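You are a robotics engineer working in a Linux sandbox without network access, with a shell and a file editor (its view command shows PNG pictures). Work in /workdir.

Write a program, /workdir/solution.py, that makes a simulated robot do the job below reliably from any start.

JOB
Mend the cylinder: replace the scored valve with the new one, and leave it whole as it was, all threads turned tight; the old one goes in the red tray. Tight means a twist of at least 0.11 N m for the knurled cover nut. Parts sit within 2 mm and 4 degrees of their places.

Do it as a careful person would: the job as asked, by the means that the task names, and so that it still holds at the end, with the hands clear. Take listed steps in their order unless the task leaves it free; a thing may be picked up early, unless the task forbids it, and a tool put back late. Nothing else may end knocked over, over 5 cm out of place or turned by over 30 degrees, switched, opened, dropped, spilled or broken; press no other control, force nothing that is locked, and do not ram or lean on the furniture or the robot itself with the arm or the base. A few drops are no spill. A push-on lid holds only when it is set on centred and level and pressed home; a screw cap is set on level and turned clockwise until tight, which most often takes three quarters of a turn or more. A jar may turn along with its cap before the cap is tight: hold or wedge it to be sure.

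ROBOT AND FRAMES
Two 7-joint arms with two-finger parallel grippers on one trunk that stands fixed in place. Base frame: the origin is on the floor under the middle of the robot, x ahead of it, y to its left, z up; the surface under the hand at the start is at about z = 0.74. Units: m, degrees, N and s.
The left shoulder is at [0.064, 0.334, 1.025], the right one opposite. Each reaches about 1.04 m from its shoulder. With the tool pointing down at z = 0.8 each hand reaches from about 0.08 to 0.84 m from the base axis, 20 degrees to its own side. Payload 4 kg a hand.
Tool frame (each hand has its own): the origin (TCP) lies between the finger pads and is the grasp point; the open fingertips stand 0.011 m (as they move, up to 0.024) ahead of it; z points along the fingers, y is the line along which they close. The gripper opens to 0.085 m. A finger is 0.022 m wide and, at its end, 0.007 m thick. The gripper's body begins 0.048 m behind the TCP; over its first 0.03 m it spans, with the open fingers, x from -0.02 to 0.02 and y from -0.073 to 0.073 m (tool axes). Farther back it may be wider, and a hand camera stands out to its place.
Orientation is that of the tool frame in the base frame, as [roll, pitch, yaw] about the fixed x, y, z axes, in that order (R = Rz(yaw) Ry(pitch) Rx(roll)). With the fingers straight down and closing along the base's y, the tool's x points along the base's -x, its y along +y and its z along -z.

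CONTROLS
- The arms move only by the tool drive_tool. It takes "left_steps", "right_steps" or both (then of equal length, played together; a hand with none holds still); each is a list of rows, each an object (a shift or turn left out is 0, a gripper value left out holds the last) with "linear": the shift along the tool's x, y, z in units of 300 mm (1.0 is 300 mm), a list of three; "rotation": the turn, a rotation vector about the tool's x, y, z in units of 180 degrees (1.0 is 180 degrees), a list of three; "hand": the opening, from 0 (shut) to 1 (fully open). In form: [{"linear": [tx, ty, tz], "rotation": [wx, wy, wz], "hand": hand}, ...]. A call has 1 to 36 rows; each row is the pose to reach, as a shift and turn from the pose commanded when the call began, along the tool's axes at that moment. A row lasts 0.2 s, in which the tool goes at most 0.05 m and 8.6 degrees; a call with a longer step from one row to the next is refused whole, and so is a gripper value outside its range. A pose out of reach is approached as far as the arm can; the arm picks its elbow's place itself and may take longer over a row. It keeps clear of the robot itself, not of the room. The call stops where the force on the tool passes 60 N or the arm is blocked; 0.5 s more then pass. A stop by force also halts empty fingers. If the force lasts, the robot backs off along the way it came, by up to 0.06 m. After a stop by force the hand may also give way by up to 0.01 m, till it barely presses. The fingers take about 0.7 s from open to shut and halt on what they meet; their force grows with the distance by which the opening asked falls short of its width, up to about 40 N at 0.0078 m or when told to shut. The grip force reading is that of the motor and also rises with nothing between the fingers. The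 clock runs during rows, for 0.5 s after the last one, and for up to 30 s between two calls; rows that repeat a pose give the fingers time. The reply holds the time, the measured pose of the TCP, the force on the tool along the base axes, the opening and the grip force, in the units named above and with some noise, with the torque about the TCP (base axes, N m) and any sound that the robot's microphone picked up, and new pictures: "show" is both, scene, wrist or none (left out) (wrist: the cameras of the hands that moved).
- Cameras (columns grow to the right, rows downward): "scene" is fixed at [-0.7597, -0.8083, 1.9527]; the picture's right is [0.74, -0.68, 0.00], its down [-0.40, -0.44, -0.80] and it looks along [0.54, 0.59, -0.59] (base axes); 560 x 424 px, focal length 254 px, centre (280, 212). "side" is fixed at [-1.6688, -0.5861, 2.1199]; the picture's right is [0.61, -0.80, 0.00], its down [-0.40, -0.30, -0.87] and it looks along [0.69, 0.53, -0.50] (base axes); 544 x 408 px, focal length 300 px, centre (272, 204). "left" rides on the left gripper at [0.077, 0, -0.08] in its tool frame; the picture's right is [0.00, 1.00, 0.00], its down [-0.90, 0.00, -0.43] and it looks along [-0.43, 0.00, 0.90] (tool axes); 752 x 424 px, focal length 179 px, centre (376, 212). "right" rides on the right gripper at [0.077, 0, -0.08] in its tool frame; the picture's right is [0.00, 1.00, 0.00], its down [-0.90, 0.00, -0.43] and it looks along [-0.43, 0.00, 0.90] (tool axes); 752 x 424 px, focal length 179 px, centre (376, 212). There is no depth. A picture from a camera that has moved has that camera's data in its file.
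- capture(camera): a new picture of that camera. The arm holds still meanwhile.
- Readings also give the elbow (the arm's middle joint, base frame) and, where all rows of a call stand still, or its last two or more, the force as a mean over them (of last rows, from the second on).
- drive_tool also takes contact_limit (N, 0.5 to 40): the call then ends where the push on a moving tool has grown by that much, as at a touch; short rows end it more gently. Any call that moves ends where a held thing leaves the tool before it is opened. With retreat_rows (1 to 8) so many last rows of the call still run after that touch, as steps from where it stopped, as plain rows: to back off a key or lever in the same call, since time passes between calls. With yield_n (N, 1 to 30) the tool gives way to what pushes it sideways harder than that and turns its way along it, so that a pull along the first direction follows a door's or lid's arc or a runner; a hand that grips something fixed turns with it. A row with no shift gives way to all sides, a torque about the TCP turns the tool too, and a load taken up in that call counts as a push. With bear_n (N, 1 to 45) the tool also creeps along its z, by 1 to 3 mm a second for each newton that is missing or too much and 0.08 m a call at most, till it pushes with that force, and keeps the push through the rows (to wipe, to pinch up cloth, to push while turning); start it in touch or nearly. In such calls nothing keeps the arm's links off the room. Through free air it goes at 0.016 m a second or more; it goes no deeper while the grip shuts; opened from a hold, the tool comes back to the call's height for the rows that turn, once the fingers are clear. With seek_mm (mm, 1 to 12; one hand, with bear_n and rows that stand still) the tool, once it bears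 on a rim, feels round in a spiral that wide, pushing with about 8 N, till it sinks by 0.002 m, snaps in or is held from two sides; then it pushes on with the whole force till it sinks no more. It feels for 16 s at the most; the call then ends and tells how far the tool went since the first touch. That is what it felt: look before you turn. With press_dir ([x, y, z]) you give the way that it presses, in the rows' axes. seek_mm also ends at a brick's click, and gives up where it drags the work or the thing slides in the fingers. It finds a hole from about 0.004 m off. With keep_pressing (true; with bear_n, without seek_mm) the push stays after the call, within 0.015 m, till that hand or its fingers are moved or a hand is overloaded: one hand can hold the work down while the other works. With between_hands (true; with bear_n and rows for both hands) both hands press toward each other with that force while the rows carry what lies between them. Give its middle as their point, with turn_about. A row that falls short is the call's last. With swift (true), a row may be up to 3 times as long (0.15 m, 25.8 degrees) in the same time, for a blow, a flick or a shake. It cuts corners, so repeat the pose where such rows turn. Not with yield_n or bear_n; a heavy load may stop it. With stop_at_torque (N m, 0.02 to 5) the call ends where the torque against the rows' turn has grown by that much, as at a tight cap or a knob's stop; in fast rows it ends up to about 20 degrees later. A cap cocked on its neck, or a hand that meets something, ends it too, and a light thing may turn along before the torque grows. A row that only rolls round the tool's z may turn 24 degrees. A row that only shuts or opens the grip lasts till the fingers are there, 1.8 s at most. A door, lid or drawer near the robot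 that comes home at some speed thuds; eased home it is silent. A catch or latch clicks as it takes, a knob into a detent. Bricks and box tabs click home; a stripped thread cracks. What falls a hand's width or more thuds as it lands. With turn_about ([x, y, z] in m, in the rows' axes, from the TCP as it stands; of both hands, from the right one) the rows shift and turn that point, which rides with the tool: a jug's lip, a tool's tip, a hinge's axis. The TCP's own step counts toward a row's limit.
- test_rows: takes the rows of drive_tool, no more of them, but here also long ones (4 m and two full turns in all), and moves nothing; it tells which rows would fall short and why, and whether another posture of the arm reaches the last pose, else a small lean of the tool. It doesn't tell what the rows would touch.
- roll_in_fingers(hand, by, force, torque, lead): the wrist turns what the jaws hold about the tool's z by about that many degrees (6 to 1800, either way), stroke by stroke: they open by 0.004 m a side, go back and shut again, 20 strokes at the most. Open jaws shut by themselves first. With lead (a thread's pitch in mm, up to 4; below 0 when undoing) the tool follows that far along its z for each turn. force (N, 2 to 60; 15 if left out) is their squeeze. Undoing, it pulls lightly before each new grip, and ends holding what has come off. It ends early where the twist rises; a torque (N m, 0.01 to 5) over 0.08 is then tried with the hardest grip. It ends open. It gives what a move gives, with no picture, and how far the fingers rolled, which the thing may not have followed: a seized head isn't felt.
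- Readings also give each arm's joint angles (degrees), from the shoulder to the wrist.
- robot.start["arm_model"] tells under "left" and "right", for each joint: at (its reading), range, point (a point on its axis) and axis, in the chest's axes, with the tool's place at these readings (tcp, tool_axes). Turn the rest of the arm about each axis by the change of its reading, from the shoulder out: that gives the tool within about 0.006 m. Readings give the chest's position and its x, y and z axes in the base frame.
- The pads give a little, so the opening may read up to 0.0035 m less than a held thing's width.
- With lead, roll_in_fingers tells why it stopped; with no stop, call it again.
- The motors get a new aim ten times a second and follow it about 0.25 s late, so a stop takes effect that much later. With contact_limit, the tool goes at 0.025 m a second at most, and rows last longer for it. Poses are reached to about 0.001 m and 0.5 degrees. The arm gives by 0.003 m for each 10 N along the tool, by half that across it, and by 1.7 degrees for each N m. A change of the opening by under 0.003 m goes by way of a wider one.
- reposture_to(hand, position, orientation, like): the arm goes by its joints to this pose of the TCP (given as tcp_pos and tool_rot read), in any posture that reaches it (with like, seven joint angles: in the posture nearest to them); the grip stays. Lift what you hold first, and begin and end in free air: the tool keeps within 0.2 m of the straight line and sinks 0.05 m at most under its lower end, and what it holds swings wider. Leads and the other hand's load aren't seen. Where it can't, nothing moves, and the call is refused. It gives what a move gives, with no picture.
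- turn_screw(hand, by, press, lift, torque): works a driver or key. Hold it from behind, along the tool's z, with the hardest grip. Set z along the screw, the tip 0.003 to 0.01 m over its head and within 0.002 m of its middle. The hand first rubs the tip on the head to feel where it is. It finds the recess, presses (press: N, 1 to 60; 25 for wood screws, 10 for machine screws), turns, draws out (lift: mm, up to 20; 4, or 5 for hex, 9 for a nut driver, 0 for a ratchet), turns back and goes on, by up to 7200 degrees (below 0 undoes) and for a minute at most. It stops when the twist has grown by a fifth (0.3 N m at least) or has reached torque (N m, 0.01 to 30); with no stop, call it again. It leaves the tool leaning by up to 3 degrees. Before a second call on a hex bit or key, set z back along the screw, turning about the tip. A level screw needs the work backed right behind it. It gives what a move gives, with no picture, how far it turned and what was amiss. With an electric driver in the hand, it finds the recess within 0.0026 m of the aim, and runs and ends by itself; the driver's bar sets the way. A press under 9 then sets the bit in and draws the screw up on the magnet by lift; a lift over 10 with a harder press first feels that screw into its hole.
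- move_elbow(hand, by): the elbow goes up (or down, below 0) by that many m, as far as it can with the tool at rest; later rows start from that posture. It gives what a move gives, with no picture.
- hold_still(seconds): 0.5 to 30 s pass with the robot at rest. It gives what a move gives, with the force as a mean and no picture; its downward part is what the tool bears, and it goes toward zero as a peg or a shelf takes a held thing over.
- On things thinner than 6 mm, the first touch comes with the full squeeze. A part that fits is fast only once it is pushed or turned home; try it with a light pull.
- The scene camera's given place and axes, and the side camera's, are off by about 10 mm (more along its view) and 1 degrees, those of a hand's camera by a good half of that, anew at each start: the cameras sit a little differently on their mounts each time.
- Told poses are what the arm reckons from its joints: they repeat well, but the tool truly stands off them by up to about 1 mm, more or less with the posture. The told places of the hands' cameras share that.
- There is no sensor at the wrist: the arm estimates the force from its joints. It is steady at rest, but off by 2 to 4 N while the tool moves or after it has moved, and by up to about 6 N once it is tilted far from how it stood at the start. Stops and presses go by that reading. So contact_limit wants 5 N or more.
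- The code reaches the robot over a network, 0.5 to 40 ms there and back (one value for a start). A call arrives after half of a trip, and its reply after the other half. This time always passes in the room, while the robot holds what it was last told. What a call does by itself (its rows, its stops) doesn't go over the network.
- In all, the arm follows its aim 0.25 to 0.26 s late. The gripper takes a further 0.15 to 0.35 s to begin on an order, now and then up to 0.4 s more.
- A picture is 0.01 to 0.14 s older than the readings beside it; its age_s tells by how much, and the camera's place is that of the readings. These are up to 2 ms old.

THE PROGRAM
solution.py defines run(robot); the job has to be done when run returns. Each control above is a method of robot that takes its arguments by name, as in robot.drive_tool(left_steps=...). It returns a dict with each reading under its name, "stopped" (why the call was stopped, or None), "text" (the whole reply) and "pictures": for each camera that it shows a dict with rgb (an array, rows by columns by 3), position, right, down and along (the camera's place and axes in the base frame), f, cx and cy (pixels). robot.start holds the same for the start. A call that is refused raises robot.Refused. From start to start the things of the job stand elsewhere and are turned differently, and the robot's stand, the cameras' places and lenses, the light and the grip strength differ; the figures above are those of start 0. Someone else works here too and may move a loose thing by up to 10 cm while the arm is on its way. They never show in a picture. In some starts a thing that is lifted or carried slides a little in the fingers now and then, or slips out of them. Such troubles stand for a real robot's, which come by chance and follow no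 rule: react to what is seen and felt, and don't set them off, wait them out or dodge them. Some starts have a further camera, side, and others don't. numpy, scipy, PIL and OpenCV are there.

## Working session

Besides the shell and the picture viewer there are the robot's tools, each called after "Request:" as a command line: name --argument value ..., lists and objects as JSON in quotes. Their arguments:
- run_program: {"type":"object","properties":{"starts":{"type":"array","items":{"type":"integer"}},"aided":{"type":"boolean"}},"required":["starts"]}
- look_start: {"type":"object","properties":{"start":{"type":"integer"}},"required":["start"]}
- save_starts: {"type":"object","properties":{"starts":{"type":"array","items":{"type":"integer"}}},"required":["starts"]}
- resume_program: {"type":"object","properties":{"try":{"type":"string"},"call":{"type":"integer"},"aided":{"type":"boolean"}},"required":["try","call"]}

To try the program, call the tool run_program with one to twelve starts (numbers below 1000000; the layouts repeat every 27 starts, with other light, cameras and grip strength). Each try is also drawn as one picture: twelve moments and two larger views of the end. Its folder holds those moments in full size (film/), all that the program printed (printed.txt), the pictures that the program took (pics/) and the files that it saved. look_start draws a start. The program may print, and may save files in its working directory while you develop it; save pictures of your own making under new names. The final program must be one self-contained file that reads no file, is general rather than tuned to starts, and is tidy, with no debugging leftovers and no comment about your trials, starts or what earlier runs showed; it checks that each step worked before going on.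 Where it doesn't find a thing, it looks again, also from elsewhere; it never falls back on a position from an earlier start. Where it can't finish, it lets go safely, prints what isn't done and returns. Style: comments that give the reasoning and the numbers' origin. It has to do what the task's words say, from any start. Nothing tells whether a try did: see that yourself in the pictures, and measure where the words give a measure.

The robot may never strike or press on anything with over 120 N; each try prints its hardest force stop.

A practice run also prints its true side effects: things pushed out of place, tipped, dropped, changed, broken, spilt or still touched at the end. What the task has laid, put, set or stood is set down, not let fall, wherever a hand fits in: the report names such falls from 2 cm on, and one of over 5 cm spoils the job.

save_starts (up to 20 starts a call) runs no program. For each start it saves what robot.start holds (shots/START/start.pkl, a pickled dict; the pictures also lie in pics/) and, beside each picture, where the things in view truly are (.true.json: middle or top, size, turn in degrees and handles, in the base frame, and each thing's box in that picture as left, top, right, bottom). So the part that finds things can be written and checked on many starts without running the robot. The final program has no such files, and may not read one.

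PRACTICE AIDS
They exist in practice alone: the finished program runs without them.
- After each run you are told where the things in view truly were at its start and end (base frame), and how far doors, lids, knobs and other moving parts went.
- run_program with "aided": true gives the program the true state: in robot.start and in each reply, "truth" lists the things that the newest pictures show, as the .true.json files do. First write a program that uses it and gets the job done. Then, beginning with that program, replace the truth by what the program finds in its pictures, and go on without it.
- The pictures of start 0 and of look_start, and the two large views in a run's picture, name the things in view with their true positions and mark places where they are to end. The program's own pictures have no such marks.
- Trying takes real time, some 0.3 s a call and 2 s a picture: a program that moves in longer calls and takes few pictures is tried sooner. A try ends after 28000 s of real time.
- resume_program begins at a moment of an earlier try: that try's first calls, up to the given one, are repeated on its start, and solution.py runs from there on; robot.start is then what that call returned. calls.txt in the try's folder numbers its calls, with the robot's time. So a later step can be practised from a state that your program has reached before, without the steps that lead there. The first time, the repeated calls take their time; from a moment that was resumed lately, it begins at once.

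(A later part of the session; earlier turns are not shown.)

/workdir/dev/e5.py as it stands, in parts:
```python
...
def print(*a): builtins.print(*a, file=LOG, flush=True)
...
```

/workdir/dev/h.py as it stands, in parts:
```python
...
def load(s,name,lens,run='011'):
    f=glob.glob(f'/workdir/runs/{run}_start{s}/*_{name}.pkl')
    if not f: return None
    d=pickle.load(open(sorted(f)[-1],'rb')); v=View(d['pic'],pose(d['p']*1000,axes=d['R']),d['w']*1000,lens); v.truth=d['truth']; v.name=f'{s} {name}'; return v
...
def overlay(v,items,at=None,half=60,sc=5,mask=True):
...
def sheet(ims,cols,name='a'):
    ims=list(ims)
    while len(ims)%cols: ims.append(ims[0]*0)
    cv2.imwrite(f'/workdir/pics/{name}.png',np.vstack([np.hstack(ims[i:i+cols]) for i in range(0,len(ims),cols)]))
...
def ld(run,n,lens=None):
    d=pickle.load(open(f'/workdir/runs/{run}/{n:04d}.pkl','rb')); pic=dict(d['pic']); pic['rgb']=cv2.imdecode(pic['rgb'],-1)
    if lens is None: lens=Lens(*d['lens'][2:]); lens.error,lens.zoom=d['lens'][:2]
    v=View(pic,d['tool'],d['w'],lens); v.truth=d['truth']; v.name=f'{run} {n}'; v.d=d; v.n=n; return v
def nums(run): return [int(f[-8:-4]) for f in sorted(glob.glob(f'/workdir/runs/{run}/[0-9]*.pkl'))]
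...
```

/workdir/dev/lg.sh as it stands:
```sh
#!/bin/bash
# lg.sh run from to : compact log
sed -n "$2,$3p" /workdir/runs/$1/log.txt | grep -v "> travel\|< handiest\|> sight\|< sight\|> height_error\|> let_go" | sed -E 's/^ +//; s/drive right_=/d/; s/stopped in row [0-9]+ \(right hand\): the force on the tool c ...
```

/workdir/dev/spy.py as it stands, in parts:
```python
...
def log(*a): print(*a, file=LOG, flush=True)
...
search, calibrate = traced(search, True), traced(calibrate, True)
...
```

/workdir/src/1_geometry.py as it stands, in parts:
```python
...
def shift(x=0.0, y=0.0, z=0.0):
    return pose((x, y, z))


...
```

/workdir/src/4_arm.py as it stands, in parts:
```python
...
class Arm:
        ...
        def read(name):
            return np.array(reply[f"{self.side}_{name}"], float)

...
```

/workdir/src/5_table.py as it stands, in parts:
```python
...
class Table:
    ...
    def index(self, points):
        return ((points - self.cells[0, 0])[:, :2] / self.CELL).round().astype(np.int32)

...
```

```bash
cd /workdir && for a in "15 820 840" "15 912 932" "21 1128 1147" "10 1008 1029" "10 1102 1121"; do set -- $a; echo "== $a"; dev/lg.sh 019_start$1 $2 $3 150 | grep -v "match\|look_r\|capture\|look_from"; done; cat dev/h.py | head -40
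```

```text
== 15 820 840
> pick the new valve
> aim_at the new valve
#327 d3 [548.6,-471.9,910.9] [179.9,-0.1,95.2] F [-0.4,2.3,1] Mz 0.14 w 38.5 0.1 j -30.1 95.4 E 267 -478 T new [549,-466,822] -85 180
#328 d3 contac=8 [548.6,-471.9,911.1] [179.9,-0.1,95.2] F [-0.4,2.1,1] Mz 0.24 w 38.5 0 j -30.1 95.4 E 265 -478 T new [549,-466,822] -85 180
#329 d12 contac=12 [547.8,-472,863.6] [179.9,-0.1,95.2] F [0.2,1.2,1.5] Mz 0.2 w 38.5 0.1 j -28.5 93.8 E 285 -486 T new [549,-466,822] -85 180
#330 d3 [547.8,-472,863.8] [179.9,-0.1,95.2] F [0,1.3,1.2] Mz 0.22 w 38.5 0.1 j -28.5 93.8 E 283 -486 T new [549,-466,822] -85 180
< aim_at = [<548.2 -472 839.6 y95.1 t180> 30.11]
> aim_at the new valve
#331 d3 [547.8,-472,863.7] [179.9,-0.1,95.2] F [0,1.5,1.5] Mz 0.24 w 38.5 0 j -28.5 93.8 E 283 -486 T new [549,-466,822] -85 180
< aim_at = [<548.2 -472 839.6 y95.1 t180> 30.11]
#332 d9 contac=8 [548.4,-471.7,850.1] [-180,-0.1,95.2] F [0.1,1.3,3.2] Mz 0.21 w 38.5 0.1 j -28 93.2 E 290 -488 TOUCHnow l T new [549,-466,822] -85 18
#333 d1 [548.4,-471.7,850.1] [179.9,-0.1,95.2] F [0.1,1.3,2.6] Mz 0.22 w 38.5 0 j -28 93.2 E 291 -488 T new [549,-466,822] -85 180
#334 d5 contac=20 [548.3,-471.4,863.4] [-179.7,0.3,94.7] F [0.1,1.5,2.1] Mz 0.07 w 38.5 0 j -28.1 93 E 286 -482 T new [549,-466,822] -85 180
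> recover the new valve
== 15 912 932
> pick the new valve
> aim_at the new valve
#356 d23 [548.3,-472.2,910.9] [-180,0.2,-85.4] F [-0.1,1.6,0.4] Mz 0.15 w 38.5 0 j 17.6 -59.5 E 297 -359 T new [549,-466,822] -85 180
#357 d3 contac=8 [548.3,-472.2,911.1] [180,0.2,-85.3] F [-0.2,1.5,0.3] Mz 0.17 w 38.5 0.1 j 17.6 -59.5 E 297 -359 T new [549,-466,822] -85 180
#358 d12 contac=12 [547.9,-471.3,862.8] [180,0.2,-85.3] F [-0.2,1.2,1.2] Mz 0.13 w 38.5 0 j 16.7 -58.4 E 317 -362 T new [549,-466,822] -85 180
< aim_at = [<548 -471.7 838.9 y-85.2 t180> 30.06]
> aim_at the new valve
< aim_at = [<548 -471.7 838.9 y-85.2 t180> 30.06]
#359 d8 contac=8 [548.3,-471.6,850.3] [179.9,0.2,-85.3] F [2,0.6,2] Mz 0.41 w 38.5 0 j 16.5 -58 E 324 -364 TOUCHnow l T new [549,-466,822] -85 180
#360 d1 [548.2,-471.6,850.3] [180,0.2,-85.3] F [1.9,0.6,1.8] Mz 0.41 w 38.5 0.1 j 16.5 -58 E 324 -364 T new [549,-466,822] -85 180
#361 d5 contac=20 [547.7,-471.6,862.9] [179.7,-0.1,-85.3] F [0.4,1,1.2] Mz 0.11 w 38.5 0 j 17.1 -58.7 E 318 -361 T new [549,-466,822] -85 180
> recover the new valve
#362 d5 [547.2,-471.2,904.6] [179.8,-0.2,-84.8] F [-1.2,0.8,0.5] Mz 0.09 w 38.5 0 j 17.8 -59.2 E 299 -356 T new [549,-466,822] -85 180
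#363 d3 [546.8,-459.8,905.2] [179.8,-0.1,-90.2] F [0.6,0.7,0.7] Mz 0.08 w 85.3 0 j 19.2 -65 E 297 -349 T new [549,-466,822] -85 180
== 21 1128 1147
#498 d5 [551,-430.3,911.4] [179.9,-20.9,-87] F [-2,-0.7,0.5] Mz 0.05 w 38.9 0 j 28.2 -86.3 E 289 -258 T new [554,-463,822] 93 180
#499 d4 [551.7,-430.7,911.7] [-180,-35,-87.2] F [-0.7,-2,1.8] Mz 0.04 w 38.9 0 j 36.1 -99.3 E 294 -195 T new [554,-463,822] 93 180
#500 move_ by=0.3 [551.8,-430.6,911.9] [-180,-35,-87.2] F [-1.1,-2.1,1.7] Mz 0.15 w 38.9 0 j 12.1 -113.7 E 299 -264 T new [554,-463,822] 93 180
#501 d5 contac=12 [551.7,-430.7,896.6] [180,-34.9,-87.2] F [-1.2,-1.4,2] Mz 0.01 w 38.9 0 j 12.5 -114.9 E 308 -261 T new [554,-463,822] 93 180
#502 d5 contac=12 [551.7,-430.3,882.1] [180,-34.9,-86.8] F [-0.7,-0.6,1.5] Mz 0.05 w 38.9 0.1 j 12.8 -116 E 314 -258 T new [554,-463,822] 93 180
#503 d5 contac=12 [551.3,-430.2,867.5] [180,-34.9,-86.8] F [-1.7,-0.5,1.5] Mz 0.01 w 38.9 0 j 13.1 -117.3 E 321 -254 T new [554,-463,822] 93 180
#504 d3 contac=12 [551.8,-431.6,865.8] [-179.6,-35.1,-87.2] F [-1.9,-2.4,5.6] Mz 0.09 w 38.9 0.7 j 13.4 -117.8 E 321 -253 T new [554,-463,822] 93 180
#505 d3 [551.8,-431.8,865.3] [-179.6,-35.2,-87.5] F [-2.4,-3.5,9.2] Mz 0.01 w 38.9 0.1 j 13.6 -118 E 322 -253 T new [554,-463,822] 93 180
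#506 d3 contac=8 [551.5,-432,865] [-179.7,-35.2,-87.7] F [-1.9,-5.8,13.2] Mz -0.04 w 38.9 1.4 j 13.5 -118 E 324 -252 T new [554,-463,822] 93 180
< aim_at = [<552.3 -444.1 843.4 y-87 t145> 30.25]
> aim_at the new valve
#507 d3 [551.4,-432.5,864.7] [-179.4,-35.3,-87.2] F [-1.9,-7.8,16] Mz -0.16 w 38.9 0.4 j 13.7 -118.1 E 322 -253 T new [554,-463,822] 93 180
#508 d3 contac=8 [551.6,-432.4,864.8] [180,-34.8,-87.4] F [-2.8,-10.6,18.3] Mz -0.25 w 38.9 0.1 j 13.2 -117.2 E 324 -254 T new [554,-463,822] 93 180
< aim_at = [<552.3 -444.1 843.4 y-87 t145> 30.25]
#509 d5 contac=8 [552.2,-433.3,863.8] [-179.7,-34.7,-87.3] F [-1.1,-1.4,2.7] Mz -0.04 w 38.9 0.8 j 13.6 -117.2 E 324 -254 TOUCHnow l T new [554,-463,8
#510 d1 [552.2,-433.3,863.8] [-179.7,-34.7,-87.3] F [-1.1,-1.8,3.1] Mz 0.05 w 38.9 0.1 j 13.6 -117.2 E 324 -254 T new [554,-463,822] 93 180
#511 d3 contac=20 [551.7,-432.9,863.8] [-179.8,-35.3,-87.6] F [0.4,-5.2,3.1] Mz -0.06 w 38.9 0.6 j 13.8 -117.7 E 325 -252 T new [554,-463,822] 93 180
> recover the new valve
== 10 1008 1029
#421 d11 [533.7,-470.7,914.3] [179.9,-0.3,15] F [-1.7,-0.4,-0.6] Mz -0.26 w 85.1 0.1 j 1.5 32.6 E 270 -394 T new [551,-471,833] -67 90
#422 d5 [533,-469.8,914.5] [179.9,-19.7,15.2] F [-1.3,-1,-0.3] Mz 0.01 w 35.3 0.1 j -8.1 50 E 205 -420 T new [551,-471,833] -67 90
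#423 d3 contac=8 [533.7,-470.7,914.3] [179.9,-19.7,15.2] F [-1.2,-0.7,-0.6] Mz -0.07 w 35.3 0 j -8.1 50.1 E 205 -420 T new [551,-471,833] -67 90
#424 d5 contac=12 [533.5,-470.2,900.4] [-179.9,-20.1,15.1] F [-1.6,-0.4,0.1] Mz -0.17 w 35.3 0 j -9.1 51.6 E 211 -427 T new [551,-471,833] -67 90
#425 d5 contac=12 [533.7,-470.2,886.8] [-179.9,-20.1,15.1] F [-1.2,-1.7,1] Mz -0.1 w 35.3 0 j -9.5 52.4 E 218 -434 T new [551,-471,833] -67 90
#426 d5 contac=12 [534,-470.3,872.6] [-179.9,-20.1,15.1] F [-2.3,-0.4,1.4] Mz -0.05 w 35.3 0 j -10 53.1 E 226 -440 T new [551,-471,833] -67 90
#427 d4 contac=12 [533.1,-469.9,863.5] [-179.9,-20.1,15.1] F [-2.2,0.6,0.4] Mz -0.17 w 35.3 0 j -10.4 53.7 E 231 -444 T new [551,-471,833] -67 90
#428 d3 [533.2,-469.9,863.5] [-179.9,-20.1,15.1] F [-2.4,0,0.4] Mz -0.18 w 35.3 0 j -10.4 53.7 E 231 -444 T new [551,-471,833] -67 90
< aim_at = [<541.6 -468.1 841.1 y15.1 t160> 26.71]
> aim_at the new valve
#429 d3 [533.7,-471,863.7] [-179.9,-20.1,15.1] F [-1.5,0.2,0.8] Mz -0.12 w 35.3 0 j -10.4 53.7 E 232 -445 T new [551,-471,833] -67 90
#430 d3 contac=8 [533.9,-470.1,863.7] [179.9,-19.7,15.2] F [-1.1,-0.9,0.5] Mz -0.16 w 35.3 0 j -9.6 52.8 E 234 -440 T new [551,-471,833] -67 90
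< aim_at = [<541.6 -468.1 841.1 y15.1 t160> 26.71]
#431 d5 contac=8 [537.6,-468.9,853.4] [179.8,-19.7,15.2] F [-3.3,-0.7,3.1] Mz -0.06 w 35.3 0 j -9.7 52.7 E 242 -445 T new [551,-471,833] -67 90
#432 d5 contac=8 [537.9,-470,852.4] [179.2,-19.7,15.2] F [-2.5,1.2,2.5] Mz -0.12 w 35.3 0 j -9.3 52.4 E 243 -443 TOUCHnow l T new [551,-471,833] -84 9
#433 d1 [538.2,-471,852.6] [179.3,-19.7,15.1] F [-2.4,1.3,0.7] Mz -0.14 w 35.3 0.1 j -9.3 52.4 E 243 -443 T new [551,-471,833] -84 90
#434 d5 contac=20 [534.3,-471.2,863.7] [-179.8,-19.9,15] F [-1.6,-0.7,0] Mz -0.02 w 35.3 0.1 j -10.2 53.2 E 232 -444 T new [551,-471,833] -84 90
> recover the new valve
== 10 1102 1121
> pick the new valve
> aim_at the new valve
#457 d11 [566.7,-465.5,905.2] [179.9,-0.1,16.3] F [-0.7,-0.5,-0.5] Mz -0.17 w 85.1 0.1 j 1.5 32.1 E 299 -395 T new [551,-471,833] -84 90
#458 d5 [566.4,-465.7,905.5] [179.8,19.9,16.1] F [0,0.1,-0.7] Mz -0.33 w 29.3 0 j 5.5 27 E 375 -377 T new [551,-471,833] -84 90
#459 d5 contac=12 [566.3,-466.2,890.6] [179.8,20,16.1] F [-0.1,0.8,0.6] Mz -0.27 w 29.3 0.1 j 5.5 26.8 E 380 -378 T new [551,-471,833] -84 90
#460 d5 contac=12 [566.7,-466.3,876.7] [179.8,20,16.1] F [0.1,0.2,0.6] Mz -0.3 w 29.3 0.2 j 5.4 26.5 E 383 -377 T new [551,-471,833] -84 90
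#461 d5 contac=12 [566.3,-465.9,862.3] [-179.7,20.1,16.2] F [0.9,2.1,-0.3] Mz -0.26 w 29.3 0.1 j 5.3 26.6 E 387 -380 T new [551,-471,833] -84 90
< aim_at = [<558.7 -468.4 840 y16 t160> 20.52]
> aim_at the new valve
< aim_at = [<558.7 -468.4 840 y16 t160> 20.52]
#462 d5 contac=8 [562.7,-467.1,851] [-179.7,20.1,16.2] F [-0.9,1.4,0.4] Mz -0.21 w 29.3 0 j 5.2 26.5 E 388 -381 T new [551,-471,833] -84 90
#463 d5 contac=8 [562.8,-468.2,850] [179.8,19.7,16.1] F [-0.6,1.2,1] Mz -0.32 w 29.3 0.1 j 5.3 26.3 E 388 -380 TOUCHnow l T new [551,-471,833] -84 90
#464 d1 [562.8,-468.2,850] [179.8,19.7,16.2] F [-0.1,0.7,1.1] Mz -0.35 w 29.3 0.1 j 5.3 26.3 E 388 -380 T new [551,-471,833] -84 90
#465 d5 contac=20 [566.2,-465.2,862.2] [-179.7,20,16.3] F [-0.2,2.1,0.2] Mz -0.22 w 29.3 0 j 5.1 26.5 E 388 -380 T new [551,-471,833] -84 90
> recover the new valve
import glob,pickle,time,sys
for f in sorted(glob.glob('/workdir/src/[1-9]*.py')): exec(compile(open(f).read(),f,'exec'))
Lens.__init__.__defaults__=((77,0,-80),)
np.set_printoptions(suppress=True,linewidth=200,precision=2)
STARTS=[1,2,3,4,5,6,7,8,10,11,16,24]
def load(s,name,lens,run='011'):
    f=glob.glob(f'/workdir/runs/{run}_start{s}/*_{name}.pkl')
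    if not f: return None
    d=pickle.load(open(sorted(f)[-1],'rb')); v=View(d['pic'],pose(d['p']*1000,axes=d['R']),d['w']*1000,lens); v.truth=d['truth']; v.name=f'{s} {name}'; return v
def start_view(s,lens):
    d=pickle.load(open(f'/workdir/shots/{s}/start.pkl','rb'))
    v=View(d['pictures']['right'],pose(np.array(d['right_tcp_pos'])*1000,axes=Rotation.from_euler('xyz',d['right_tool_rot'],degrees=True).as_matrix()),85,lens)
    import json; v.truth=json.load(open(glob.glob(f'/workdir/shots/{s}/pics/*right*.true.json')[0])); v.name=f'{s} start'
    if isinstance(v.truth,dict): v.truth=v.truth.get('things')
    return v
def true(v,what,near=None):
    c=[t for t in v.truth if what in t['name'] and 'centre' in t and 'goal' not in t['name']]
    if not c: return None
    near=v.tool[:3,3] if near is None else near
    t=min(c,key=lambda t:np.linalg.norm(np.array(t['centre'])*1000-near)); return pose(np.array(t['centre'])*1000,t['yaw'])
def overlay(v,items,at=None,half=60,sc=5,mask=True):
    u=v.project((items[0][1] if at is None else at)[:3,3]).round()
    im=cv2.getRectSubPix(np.ascontiguousarray(v.rgb[...,::-1]),(2*half+1,2*half+1),tuple(u)); im=cv2.resize(im,None,fx=sc,fy=sc,interpolation=cv2.INTER_CUBIC); im=(255*(im/255.)**.7).astype(np.uint8)
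    if mask:
        m=cv2.resize(cv2.getRectSubPix(v.clear,(2*half+1,2*half+1),tuple(u)),None,fx=sc,fy=sc); im[(m>.3)&(m<.7)]=(255,0,255)
    for (sh,T),col in zip(items,[(255,255,0),(0,255,0),(0,0,255)]*9):
        if sh is None: continue
        for q in v.project(placed(T,sh.outline(T,v)[0])): cv2.circle(im,tuple(int(a) for a in (q-u+half+.5)*sc),1,col,-1)
    cv2.putText(im,v.name,(3,14),0,.5,(0,255,0),1); return im
def sheet(ims,cols,name='a'):
    ims=list(ims)
    while len(ims)%cols: ims.append(ims[0]*0)
    cv2.imwrite(f'/workdir/pics/{name}.png',np.vstack([np.hstack(ims[i:i+cols]) for i in range(0,len(ims),cols)]))
def cal(s):
    e,z,T=pickle.load(open('/workdir/dev/cal.pkl','rb'))[s]; lens=Lens(); lens.error,lens.zoom=e,z; return lens,T
def tune(make,a,groups,fixed=()):
    a=np.array(a,float)
    for st in (.6,.4,.2,.1):
        sh=make(a); groups=[(V,fit(sh,V,T,step=1)[0]) for V,T in groups]
        def tot(a):
```

```bash
cd /workdir && sed -n 40,80p dev/h.py
```

```text
        def tot(a):
            sh=make(a); b,n=sum(v.agreement(sh,T,np.eye(4)[None]) for V,T in groups for v in V); return (b/n)[0]
        cur=tot(a)
        for i in range(len(a)):
            if i in fixed: continue
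            for d in (-st,st):
                while True:
                    b=a.copy(); b[i]+=d; q=tot(b)
                    if q>cur: a,cur=b,q
                    else: break
        print(a,cur)
    return make(a),groups
def plan(v,T,z,half,res):
    g=np.arange(-half,half,res)+res/2; X,Y=np.meshgrid(g,-g)
    uv=v.project(placed(T,np.dstack([X,Y,X*0+z]))).astype(np.float32)
    im=cv2.remap(np.ascontiguousarray(v.rgb[...,::-1]),uv[...,0],uv[...,1],cv2.INTER_CUBIC); im=(255*(im/255.)**.6).astype(np.uint8)
    st=10 if half>40 else 5
    for a in range(-half,half+1,st):
        for b in range(-half,half+1,st): cv2.drawMarker(im,(int((a+half)/res),int((half-b)/res)),(255,255,0) if a%50 or b%50 else (0,0,255),0,5 if a%50 or b%50 else 11,1)
    return im
def ld(run,n,lens=None):
    d=pickle.load(open(f'/workdir/runs/{run}/{n:04d}.pkl','rb')); pic=dict(d['pic']); pic['rgb']=cv2.imdecode(pic['rgb'],-1)
    if lens is None: lens=Lens(*d['lens'][2:]); lens.error,lens.zoom=d['lens'][:2]
    v=View(pic,d['tool'],d['w'],lens); v.truth=d['truth']; v.name=f'{run} {n}'; v.d=d; v.n=n; return v
def nums(run): return [int(f[-8:-4]) for f in sorted(glob.glob(f'/workdir/runs/{run}/[0-9]*.pkl'))]
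def surveyed(run):
    N=nums(run); last=ld(run,N[8]); return [ld(run,n,last.lens) for n in N[:8]],last.d['cyl']
class FakeArm: joints=np.zeros(7); load=None
def job_at(run,n):
    V,C=surveyed(run); d=ld(run,n).d; j=Job.__new__(Job); j.arm=FakeArm(); j.cylinder=C
    j.nuts=[Nut(f'nut {i+1}') for i in range(4)]; j.cover,j.tray,j.old,j.new=Cover('the cover'),Tray('the red tray'),ScoredValve('the scored valve'),Valve('the new valve')
    for p in [*j.nuts,j.cover,j.tray,j.old,j.new]: p.frame,p.fitted=d['parts'].get(p.name,(None,False))
    for nut, stud in zip(j.nuts, STUDS): nut.home = C @ shift(*stud, COVER_TOP)
    j.cover.home = C @ shift(z=RIM); j.old.home = j.new.home = C @ shift(VALVE_SEAT, 0, CHEST_FLOOR)
    j.table=Table(C,V); j.V=V; j.hold=d['hold']; j.awkward=0
    j.table.learn(V,j.others())
    return j
def f(a): return 'None' if a is None else f'<{a[0,3]:.1f} {a[1,3]:.1f} {a[2,3]:.1f} y{yaw_of(a):.1f} t{tilt_of(a):.1f}>'
```

```bash
cd /workdir && cat > dev/v1.py <<'E'
exec(open('dev/h.py').read())
ims=[]
for run,n in (('019_start15',308),('019_start10',441),('019_start0',241)):
    N=nums(run); i=N.index(n); print(N[i:i+8])
    for k in ((3,4,5) if run!='019_start0' else (0,1,2)):
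        v=ld(run,N[i+k]); C=v.d['cyl']
        ims.append(overlay(v,[(None,C@shift(z=80))],half=55,sc=5,mask=False))
sheet(ims,3)
E
python dev/v1.py
```

```text
[308, 311, 316, 322, 324, 326, 339, 343]
[441, 446, 449, 451, 453, 456, 471, 474]
[241, 245, 248, 253, 256, 260, 276, 279]
```

View /workdir/pics/a.png

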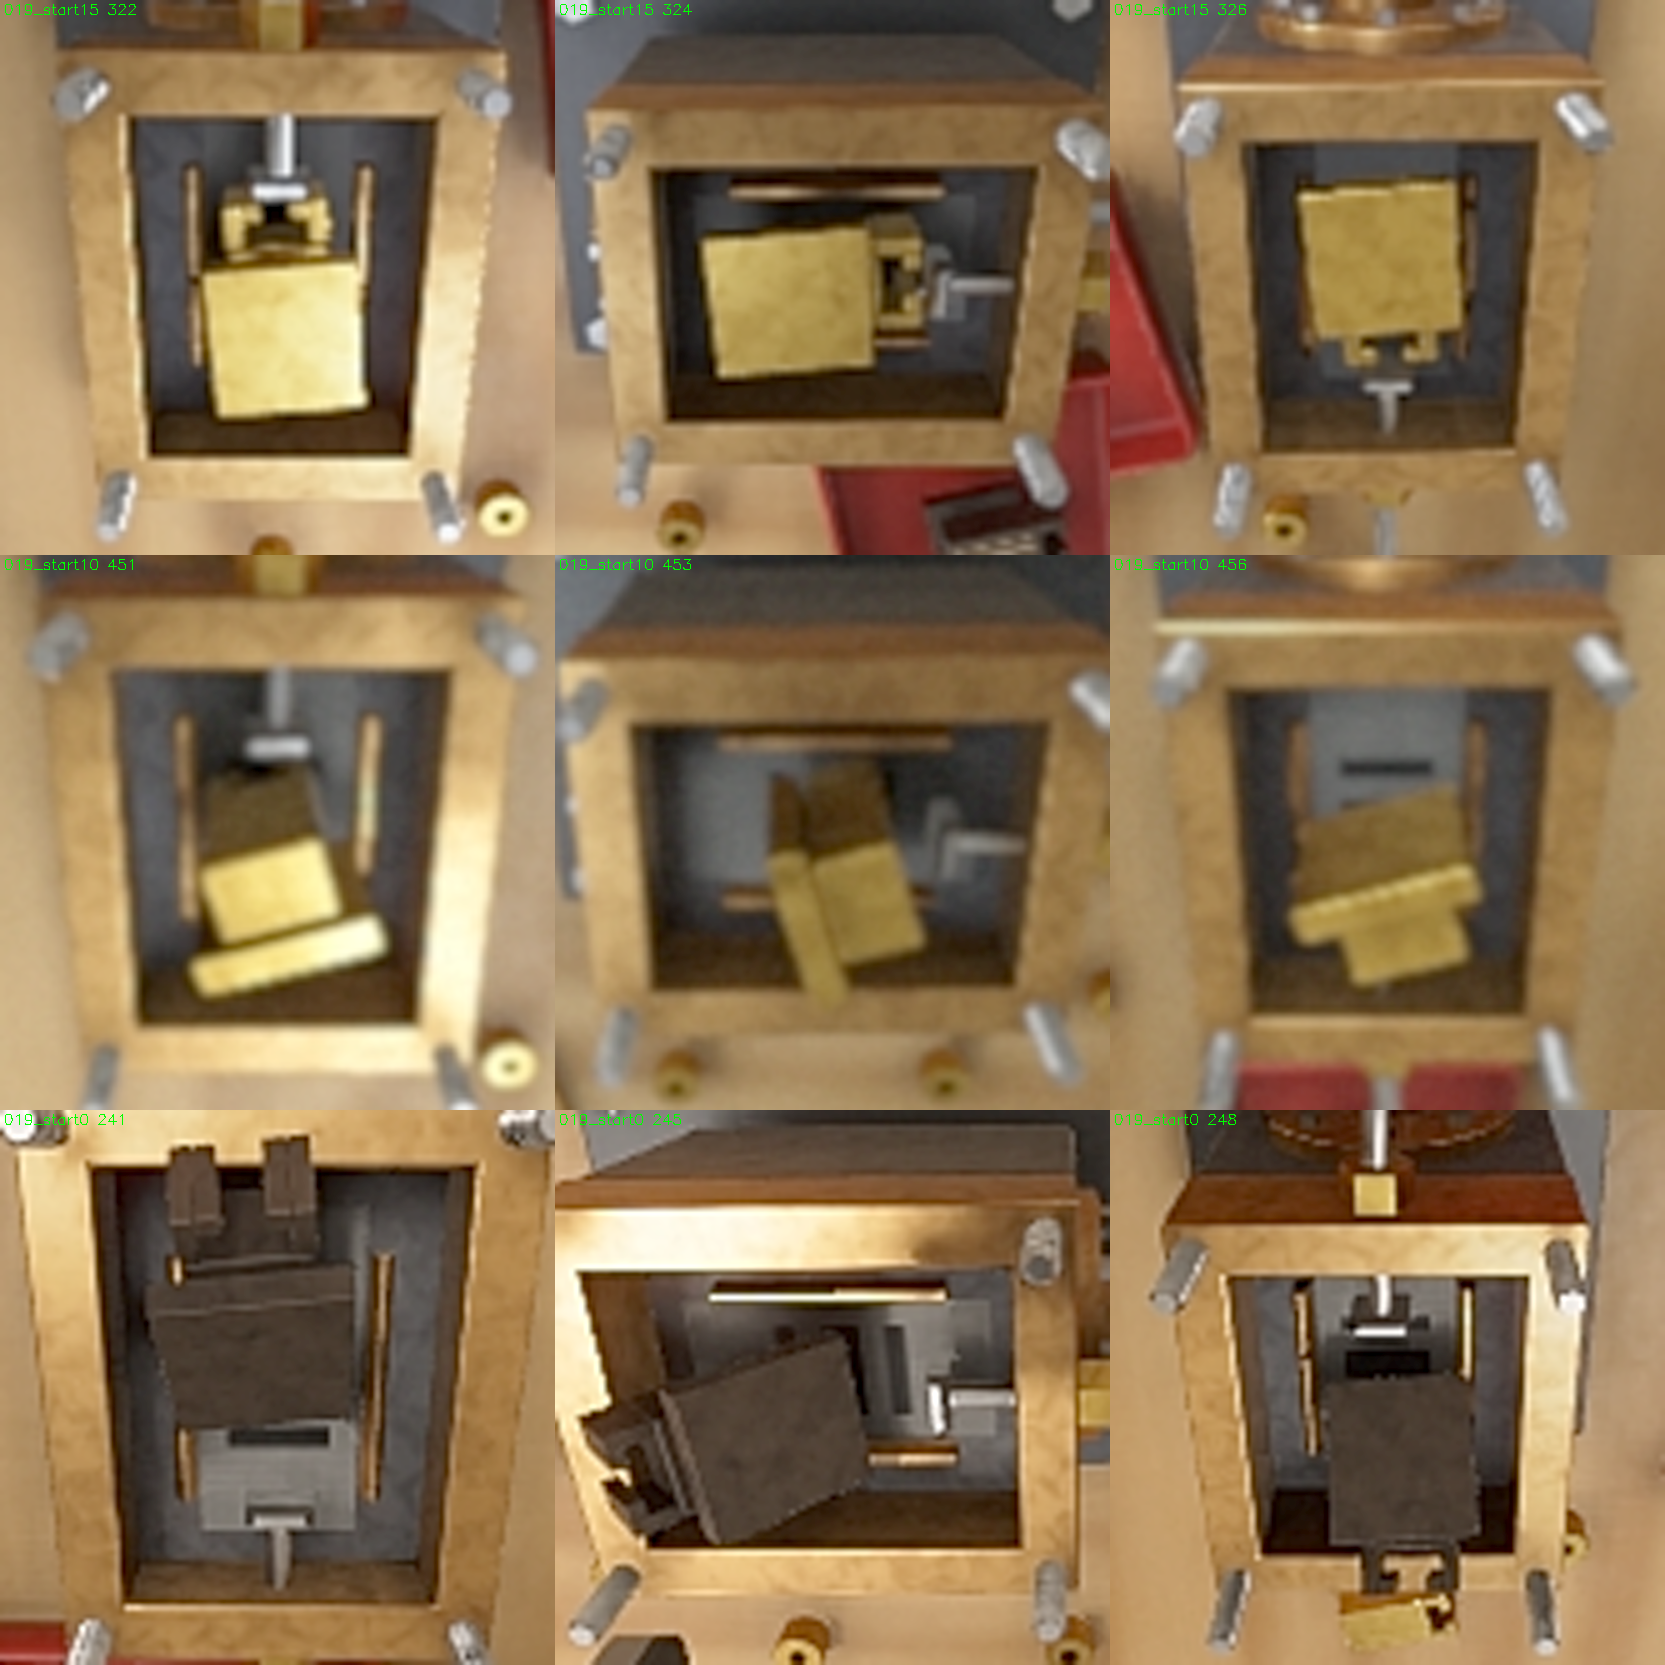

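```bash
cd /workdir && cat > dev/scores.py <<'E'
import sys,re,glob,pickle,numpy as np,collections
S=collections.defaultdict(list)
for f in sorted(glob.glob('/workdir/runs/01[3-9]*/log.txt')):
    d=f[:-8]; L=open(f).read().split('\n'); cap=None; inrec=None
    for i,l in enumerate(L):
        if ' capture' in l: cap=(cap or [])[-2:]+[int(l.split()[0][1:])]
        kind='close' if '< match' in l and '< look_round' in L[i-1] else 'sight' if '< search' in l and '> sight' in L[i-1] else None
        if not kind: continue
        m=re.search(r'= \[+<(\S+) (\S+) (\S+) y(\S+) t(\S+)> (\S+?)\]',l)
        if not m: continue
        x,y,z,yaw,t,s=map(float,m.groups()); txt=l if kind=='close' else L[i-1]
        key='steam chest cover' if 'cover' in txt else 'scored' if 'scored' in txt else 'new' if 'new' in txt else 'red' if 'tray' in txt else 'knurled'
        if kind=='close': kind+=' fallen' if 'True' in l else ''
        try: T=[np.array(t['centre'])*1000 for c in cap for t in pickle.load(open(f'{d}/{c:04d}.pkl','rb'))['truth'] or [] if t['name'].startswith(key) and 'centre' in t]
        except Exception: continue
        e=min([np.linalg.norm(c-(x,y,z)) for c in T]+[999])
        S[key,kind,e<(11 if key=='knurled' else 19)].append(s)
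for k in sorted(S): a=np.array(S[k]); print(k,len(a),np.percentile(a,[0,5,25,50,75,95,100]).round(2))
E
python dev/scores.py
```

```text
('knurled', 'close', np.True_) 3 [0.53 0.54 0.57 0.62 0.62 0.63 0.63]
('knurled', 'close fallen', np.False_) 3 [0.1  0.12 0.19 0.28 0.44 0.57 0.6 ]
('knurled', 'close fallen', np.True_) 67 [0.31 0.39 0.48 0.57 0.61 0.67 0.7 ]
('knurled', 'sight', np.True_) 57 [0.45 0.52 0.59 0.63 0.69 0.74 0.77]
('new', 'close', np.True_) 53 [0.29 0.32 0.35 0.38 0.42 0.45 0.49]
('new', 'close fallen', np.False_) 3 [0.05 0.05 0.07 0.09 0.12 0.15 0.16]
('new', 'close fallen', np.True_) 114 [0.33 0.35 0.38 0.44 0.49 0.5  0.54]
('new', 'sight', np.False_) 1 [0.05 0.05 0.05 0.05 0.05 0.05 0.05]
('new', 'sight', np.True_) 51 [0.27 0.3  0.37 0.42 0.46 0.53 0.59]
('red', 'close', np.True_) 51 [0.51 0.57 0.6  0.62 0.64 0.66 0.66]
('red', 'sight', np.True_) 6 [0.5  0.51 0.53 0.54 0.55 0.58 0.59]
('scored', 'close fallen', np.False_) 15 [0.15 0.16 0.21 0.23 0.27 0.3  0.3 ]
('scored', 'close fallen', np.True_) 5 [0.36 0.37 0.39 0.41 0.42 0.44 0.44]
('scored', 'sight', np.True_) 8 [0.34 0.34 0.38 0.42 0.42 0.52 0.57]
('steam chest cover', 'close', np.True_) 1 [0.51 0.51 0.51 0.51 0.51 0.51 0.51]
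('steam chest cover', 'close fallen', np.False_) 50 [0.28 0.28 0.29 0.3  0.31 0.32 0.32]
('steam chest cover', 'close fallen', np.True_) 23 [0.48 0.48 0.49 0.49 0.53 0.62 0.63]
('steam chest cover', 'sight', np.False_) 19 [0.04 0.24 0.27 0.3  0.36 0.38 0.38]
('steam chest cover', 'sight', np.True_) 22 [0.45 0.48 0.5  0.54 0.66 0.71 0.71]
```

```bash
cd /workdir && ls dev; grep -l "\.st'" dev/*; python - <<'E'
import pickle
d=pickle.load(open('shots/1/start.pkl','rb'))
m=d['arm_model']['left']
print(m if not isinstance(m,dict) else {k:(v if k!='joints' else [(j['at'],j['range']) for j in v]) for k,v in m.items()})
E
grep -B1 -A1 "< search COVER \[V\] .* 14 2" runs/019*/log.txt | grep -o "capture.*\|= \[\[<[^]]*\]" | head -30; cat dev/elb.py | head -30
```

```text
base.py
cal.pkl
cal_008_start0.pkl
cal_008_start27.pkl
drop.py
e1.py
e2.py
e3.py
e4.py
e5.py
elb.py
ev.py
h.py
lg.sh
mk.sh
rec.py
s_chest.py
s_flip.py
s_nut.py
s_torque.py
scores.py
sheet.py
show.py
spy.py
sub.py
t1.py
t2.py
t3.py
t4.py
t5.py
u1.py
u10.py
u11.py
u2.py
u3.py
u4.py
u5.py
u6.py
u7.py
u8.py
u9.py
unused.py
v1.py
v2.py
v3.py
v4.py
v5.py
vis0.py
w1.py
w2.py
dev/spy.py
{'at': [52.34, 26.2, 2.85, 54.16, -1.25, 99.64, 129.97], 'range': [[-175.0, 175.0], [-126.0, 126.0], [-175.0, 175.0], [2.0, 145.0], [-175.0, 175.0], [-117.0, 117.0], [-175.0, 175.0]], 'point': [[0.06, 0.33, -0.1284], [0.0643, 0.3333, 0.0], [0.1261, 0.2636, 0.1888], [0.1779, 0.186, 0.3774], [0.3052, 0.0245, 0.4122], [0.3722, -0.0556, 0.43], [0.3721, -0.0558, 0.2626]], 'axis': [[0.0, 0.0, -1.0], [0.7917, 0.6109, 0.0], [0.2698, -0.3496, 0.8972], [0.7634, 0.6455, 0.022], [0.6337, -0.7551, 0.1679], [0.766, 0.6429, 0.0004], [0.0007, -0.0001, -1.0]], 'slides': [False, False, False, False, False, False, False], 'tcp': [0.3722, -0.0558, 0.1205],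 'tool_axes': [[-1.0, -0.0006, -0.0007], [-0.0006, 1.0, -0.0001], [0.0007, -0.0001, -1.0]]}
= [[<354.8 -609.0 740.4 y-134.8 t0.0> 0.54]
= [[<354.7 -608.4 740.4 y-135.0 t0.0> 0.71]
= [[<354.8 -608.9 740.4 y-134.9 t0.0> 0.53]
= [[<379.1 -593.7 740.4 y-120.1 t0.0> 0.53]
= [[<475.5 -684.1 740.4 y-104.8 t0.0> 0.58]
= [[<475.2 -683.5 740.4 y-105.1 t0.0> 0.68]
= [[<475.5 -684.0 740.4 y-104.8 t0.0> 0.57]
= [[<460.1 -712.3 740.4 y-121.7 t0.0> 0.53]
= [[<459.6 -711.8 740.4 y-121.8 t0.0> 0.71]
= [[<460.1 -712.2 740.4 y-121.6 t0.0> 0.53]
= [[<386.0 -341.4 740.2 y-75.0 t0.0> 0.50]
= [[<548.6 -686.5 739.6 y-120.0 t0.0> 0.50]
= [[<550.5 -678.7 740.3 y-104.9 t0.0> 0.45]
= [[<385.6 -334.8 739.8 y-75.1 t0.0> 0.59]
= [[<385.7 -334.4 739.8 y-75.1 t0.0> 0.68]
= [[<385.3 -334.5 739.8 y-75.1 t0.0> 0.56]
= [[<649.2 -610.5 744.6 y-166.5 t0.0> 0.32]
= [[<637.7 -608.4 744.6 y-167.3 t0.0> 0.26]
= [[<639.3 -613.5 740.3 y-165.3 t0.0> 0.35]
= [[<637.8 -606.6 740.3 y-166.3 t0.0> 0.27]
= [[<473.6 -682.3 740.3 y126.7 t0.0> 0.04]
= [[<479.3 -599.7 745.5 y148.7 t0.0> 0.36]
= [[<485.3 -605.2 745.5 y149.7 t0.0> 0.27]
= [[<479.4 -600.1 745.0 y148.8 t0.0> 0.38]
= [[<479.9 -588.9 745.0 y148.4 t0.0> 0.27]
= [[<479.4 -600.0 745.3 y148.8 t0.0> 0.38]
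= [[<479.7 -590.3 745.3 y149.0 t0.0> 0.28]
= [[<479.0 -600.0 745.3 y149.2 t0.0> 0.36]
= [[<478.2 -599.6 745.3 y149.7 t0.0> 0.30]
= [[<479.4 -600.2 740.0 y148.7 t0.0> 0.34]
import pickle,glob,re,sys,numpy as np
from scipy.spatial.transform import Rotation as R
from scipy.optimize import least_squares
np.set_printoptions(suppress=True,linewidth=200,precision=0)
M=pickle.load(open('/workdir/shots/14/start.pkl','rb'))['arm_model']['right']
AX=np.array(M['axis']); PT=np.array(M['point'])*1000+(0,0,1025); AT=np.array(M['at'])
def fk(q):
    A=np.eye(3); b=np.zeros(3); pts=[]
    Rs=R.from_rotvec(AX*(q-AT)[:,None],degrees=True).as_matrix()
    for i in range(7):
        pts.append(A@PT[i]+b); b=b+A@(PT[i]-Rs[i]@PT[i]); A=A@Rs[i]
    return A@(np.array(M['tcp'])*1000+(0,0,1025))+b, A@np.array(M['tool_axes']).T, np.array(pts)
def ik(p,rot,j3,j7,q0):
    Rt=R.from_euler('xyz',rot,degrees=True).as_matrix()
    def e(q):
        a,B,_=fk(q); return np.r_[a-p,200*(B-Rt).ravel(),3*(q[2]-j3),3*(q[6]-j7)]
    q0=q0.copy(); q0[2]=j3; q0[6]=j7
    r=least_squares(e,q0,method='lm',xtol=1e-4); return r.x,r.cost
if __name__=='__main__':
  for f in sorted(glob.glob(f'/workdir/runs/{sys.argv[1]}/log.txt')):
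    q=AT.copy(); rows=[]
    for i,l in enumerate(open(f)):
        m=re.search(r'#(\d+) (\w+).* t [\d.]+ (\[.*?\]) (\[.*?\]) F.* j (\S+) (\S+)',l)
        if not m or re.search(r'right_=[13] ',l) and 'outside' not in l: continue
        p,rot=eval(m[3]),eval(m[4]); q,c=ik(p,rot,float(m[5]),float(m[6]),np.array([0,25,0,95,0,65,0.]))
        E=fk(q)[2]; rows.append((E[3][1],i+1,m[2],E[3],np.array(p),np.array(rot),q,round(c),'HIT' if 'outside' in l else ''))
    print(f.split('/')[-2],len(rows),'pct',np.percentile([r[0] for r in rows],[1,10,50,90]))
    rows.sort(key=lambda r:r[0])
    for r in rows[:int(sys.argv[2])]+[r for r in rows[int(sys.argv[2]):] if r[-1]]: print('  ',*r[1:])
```

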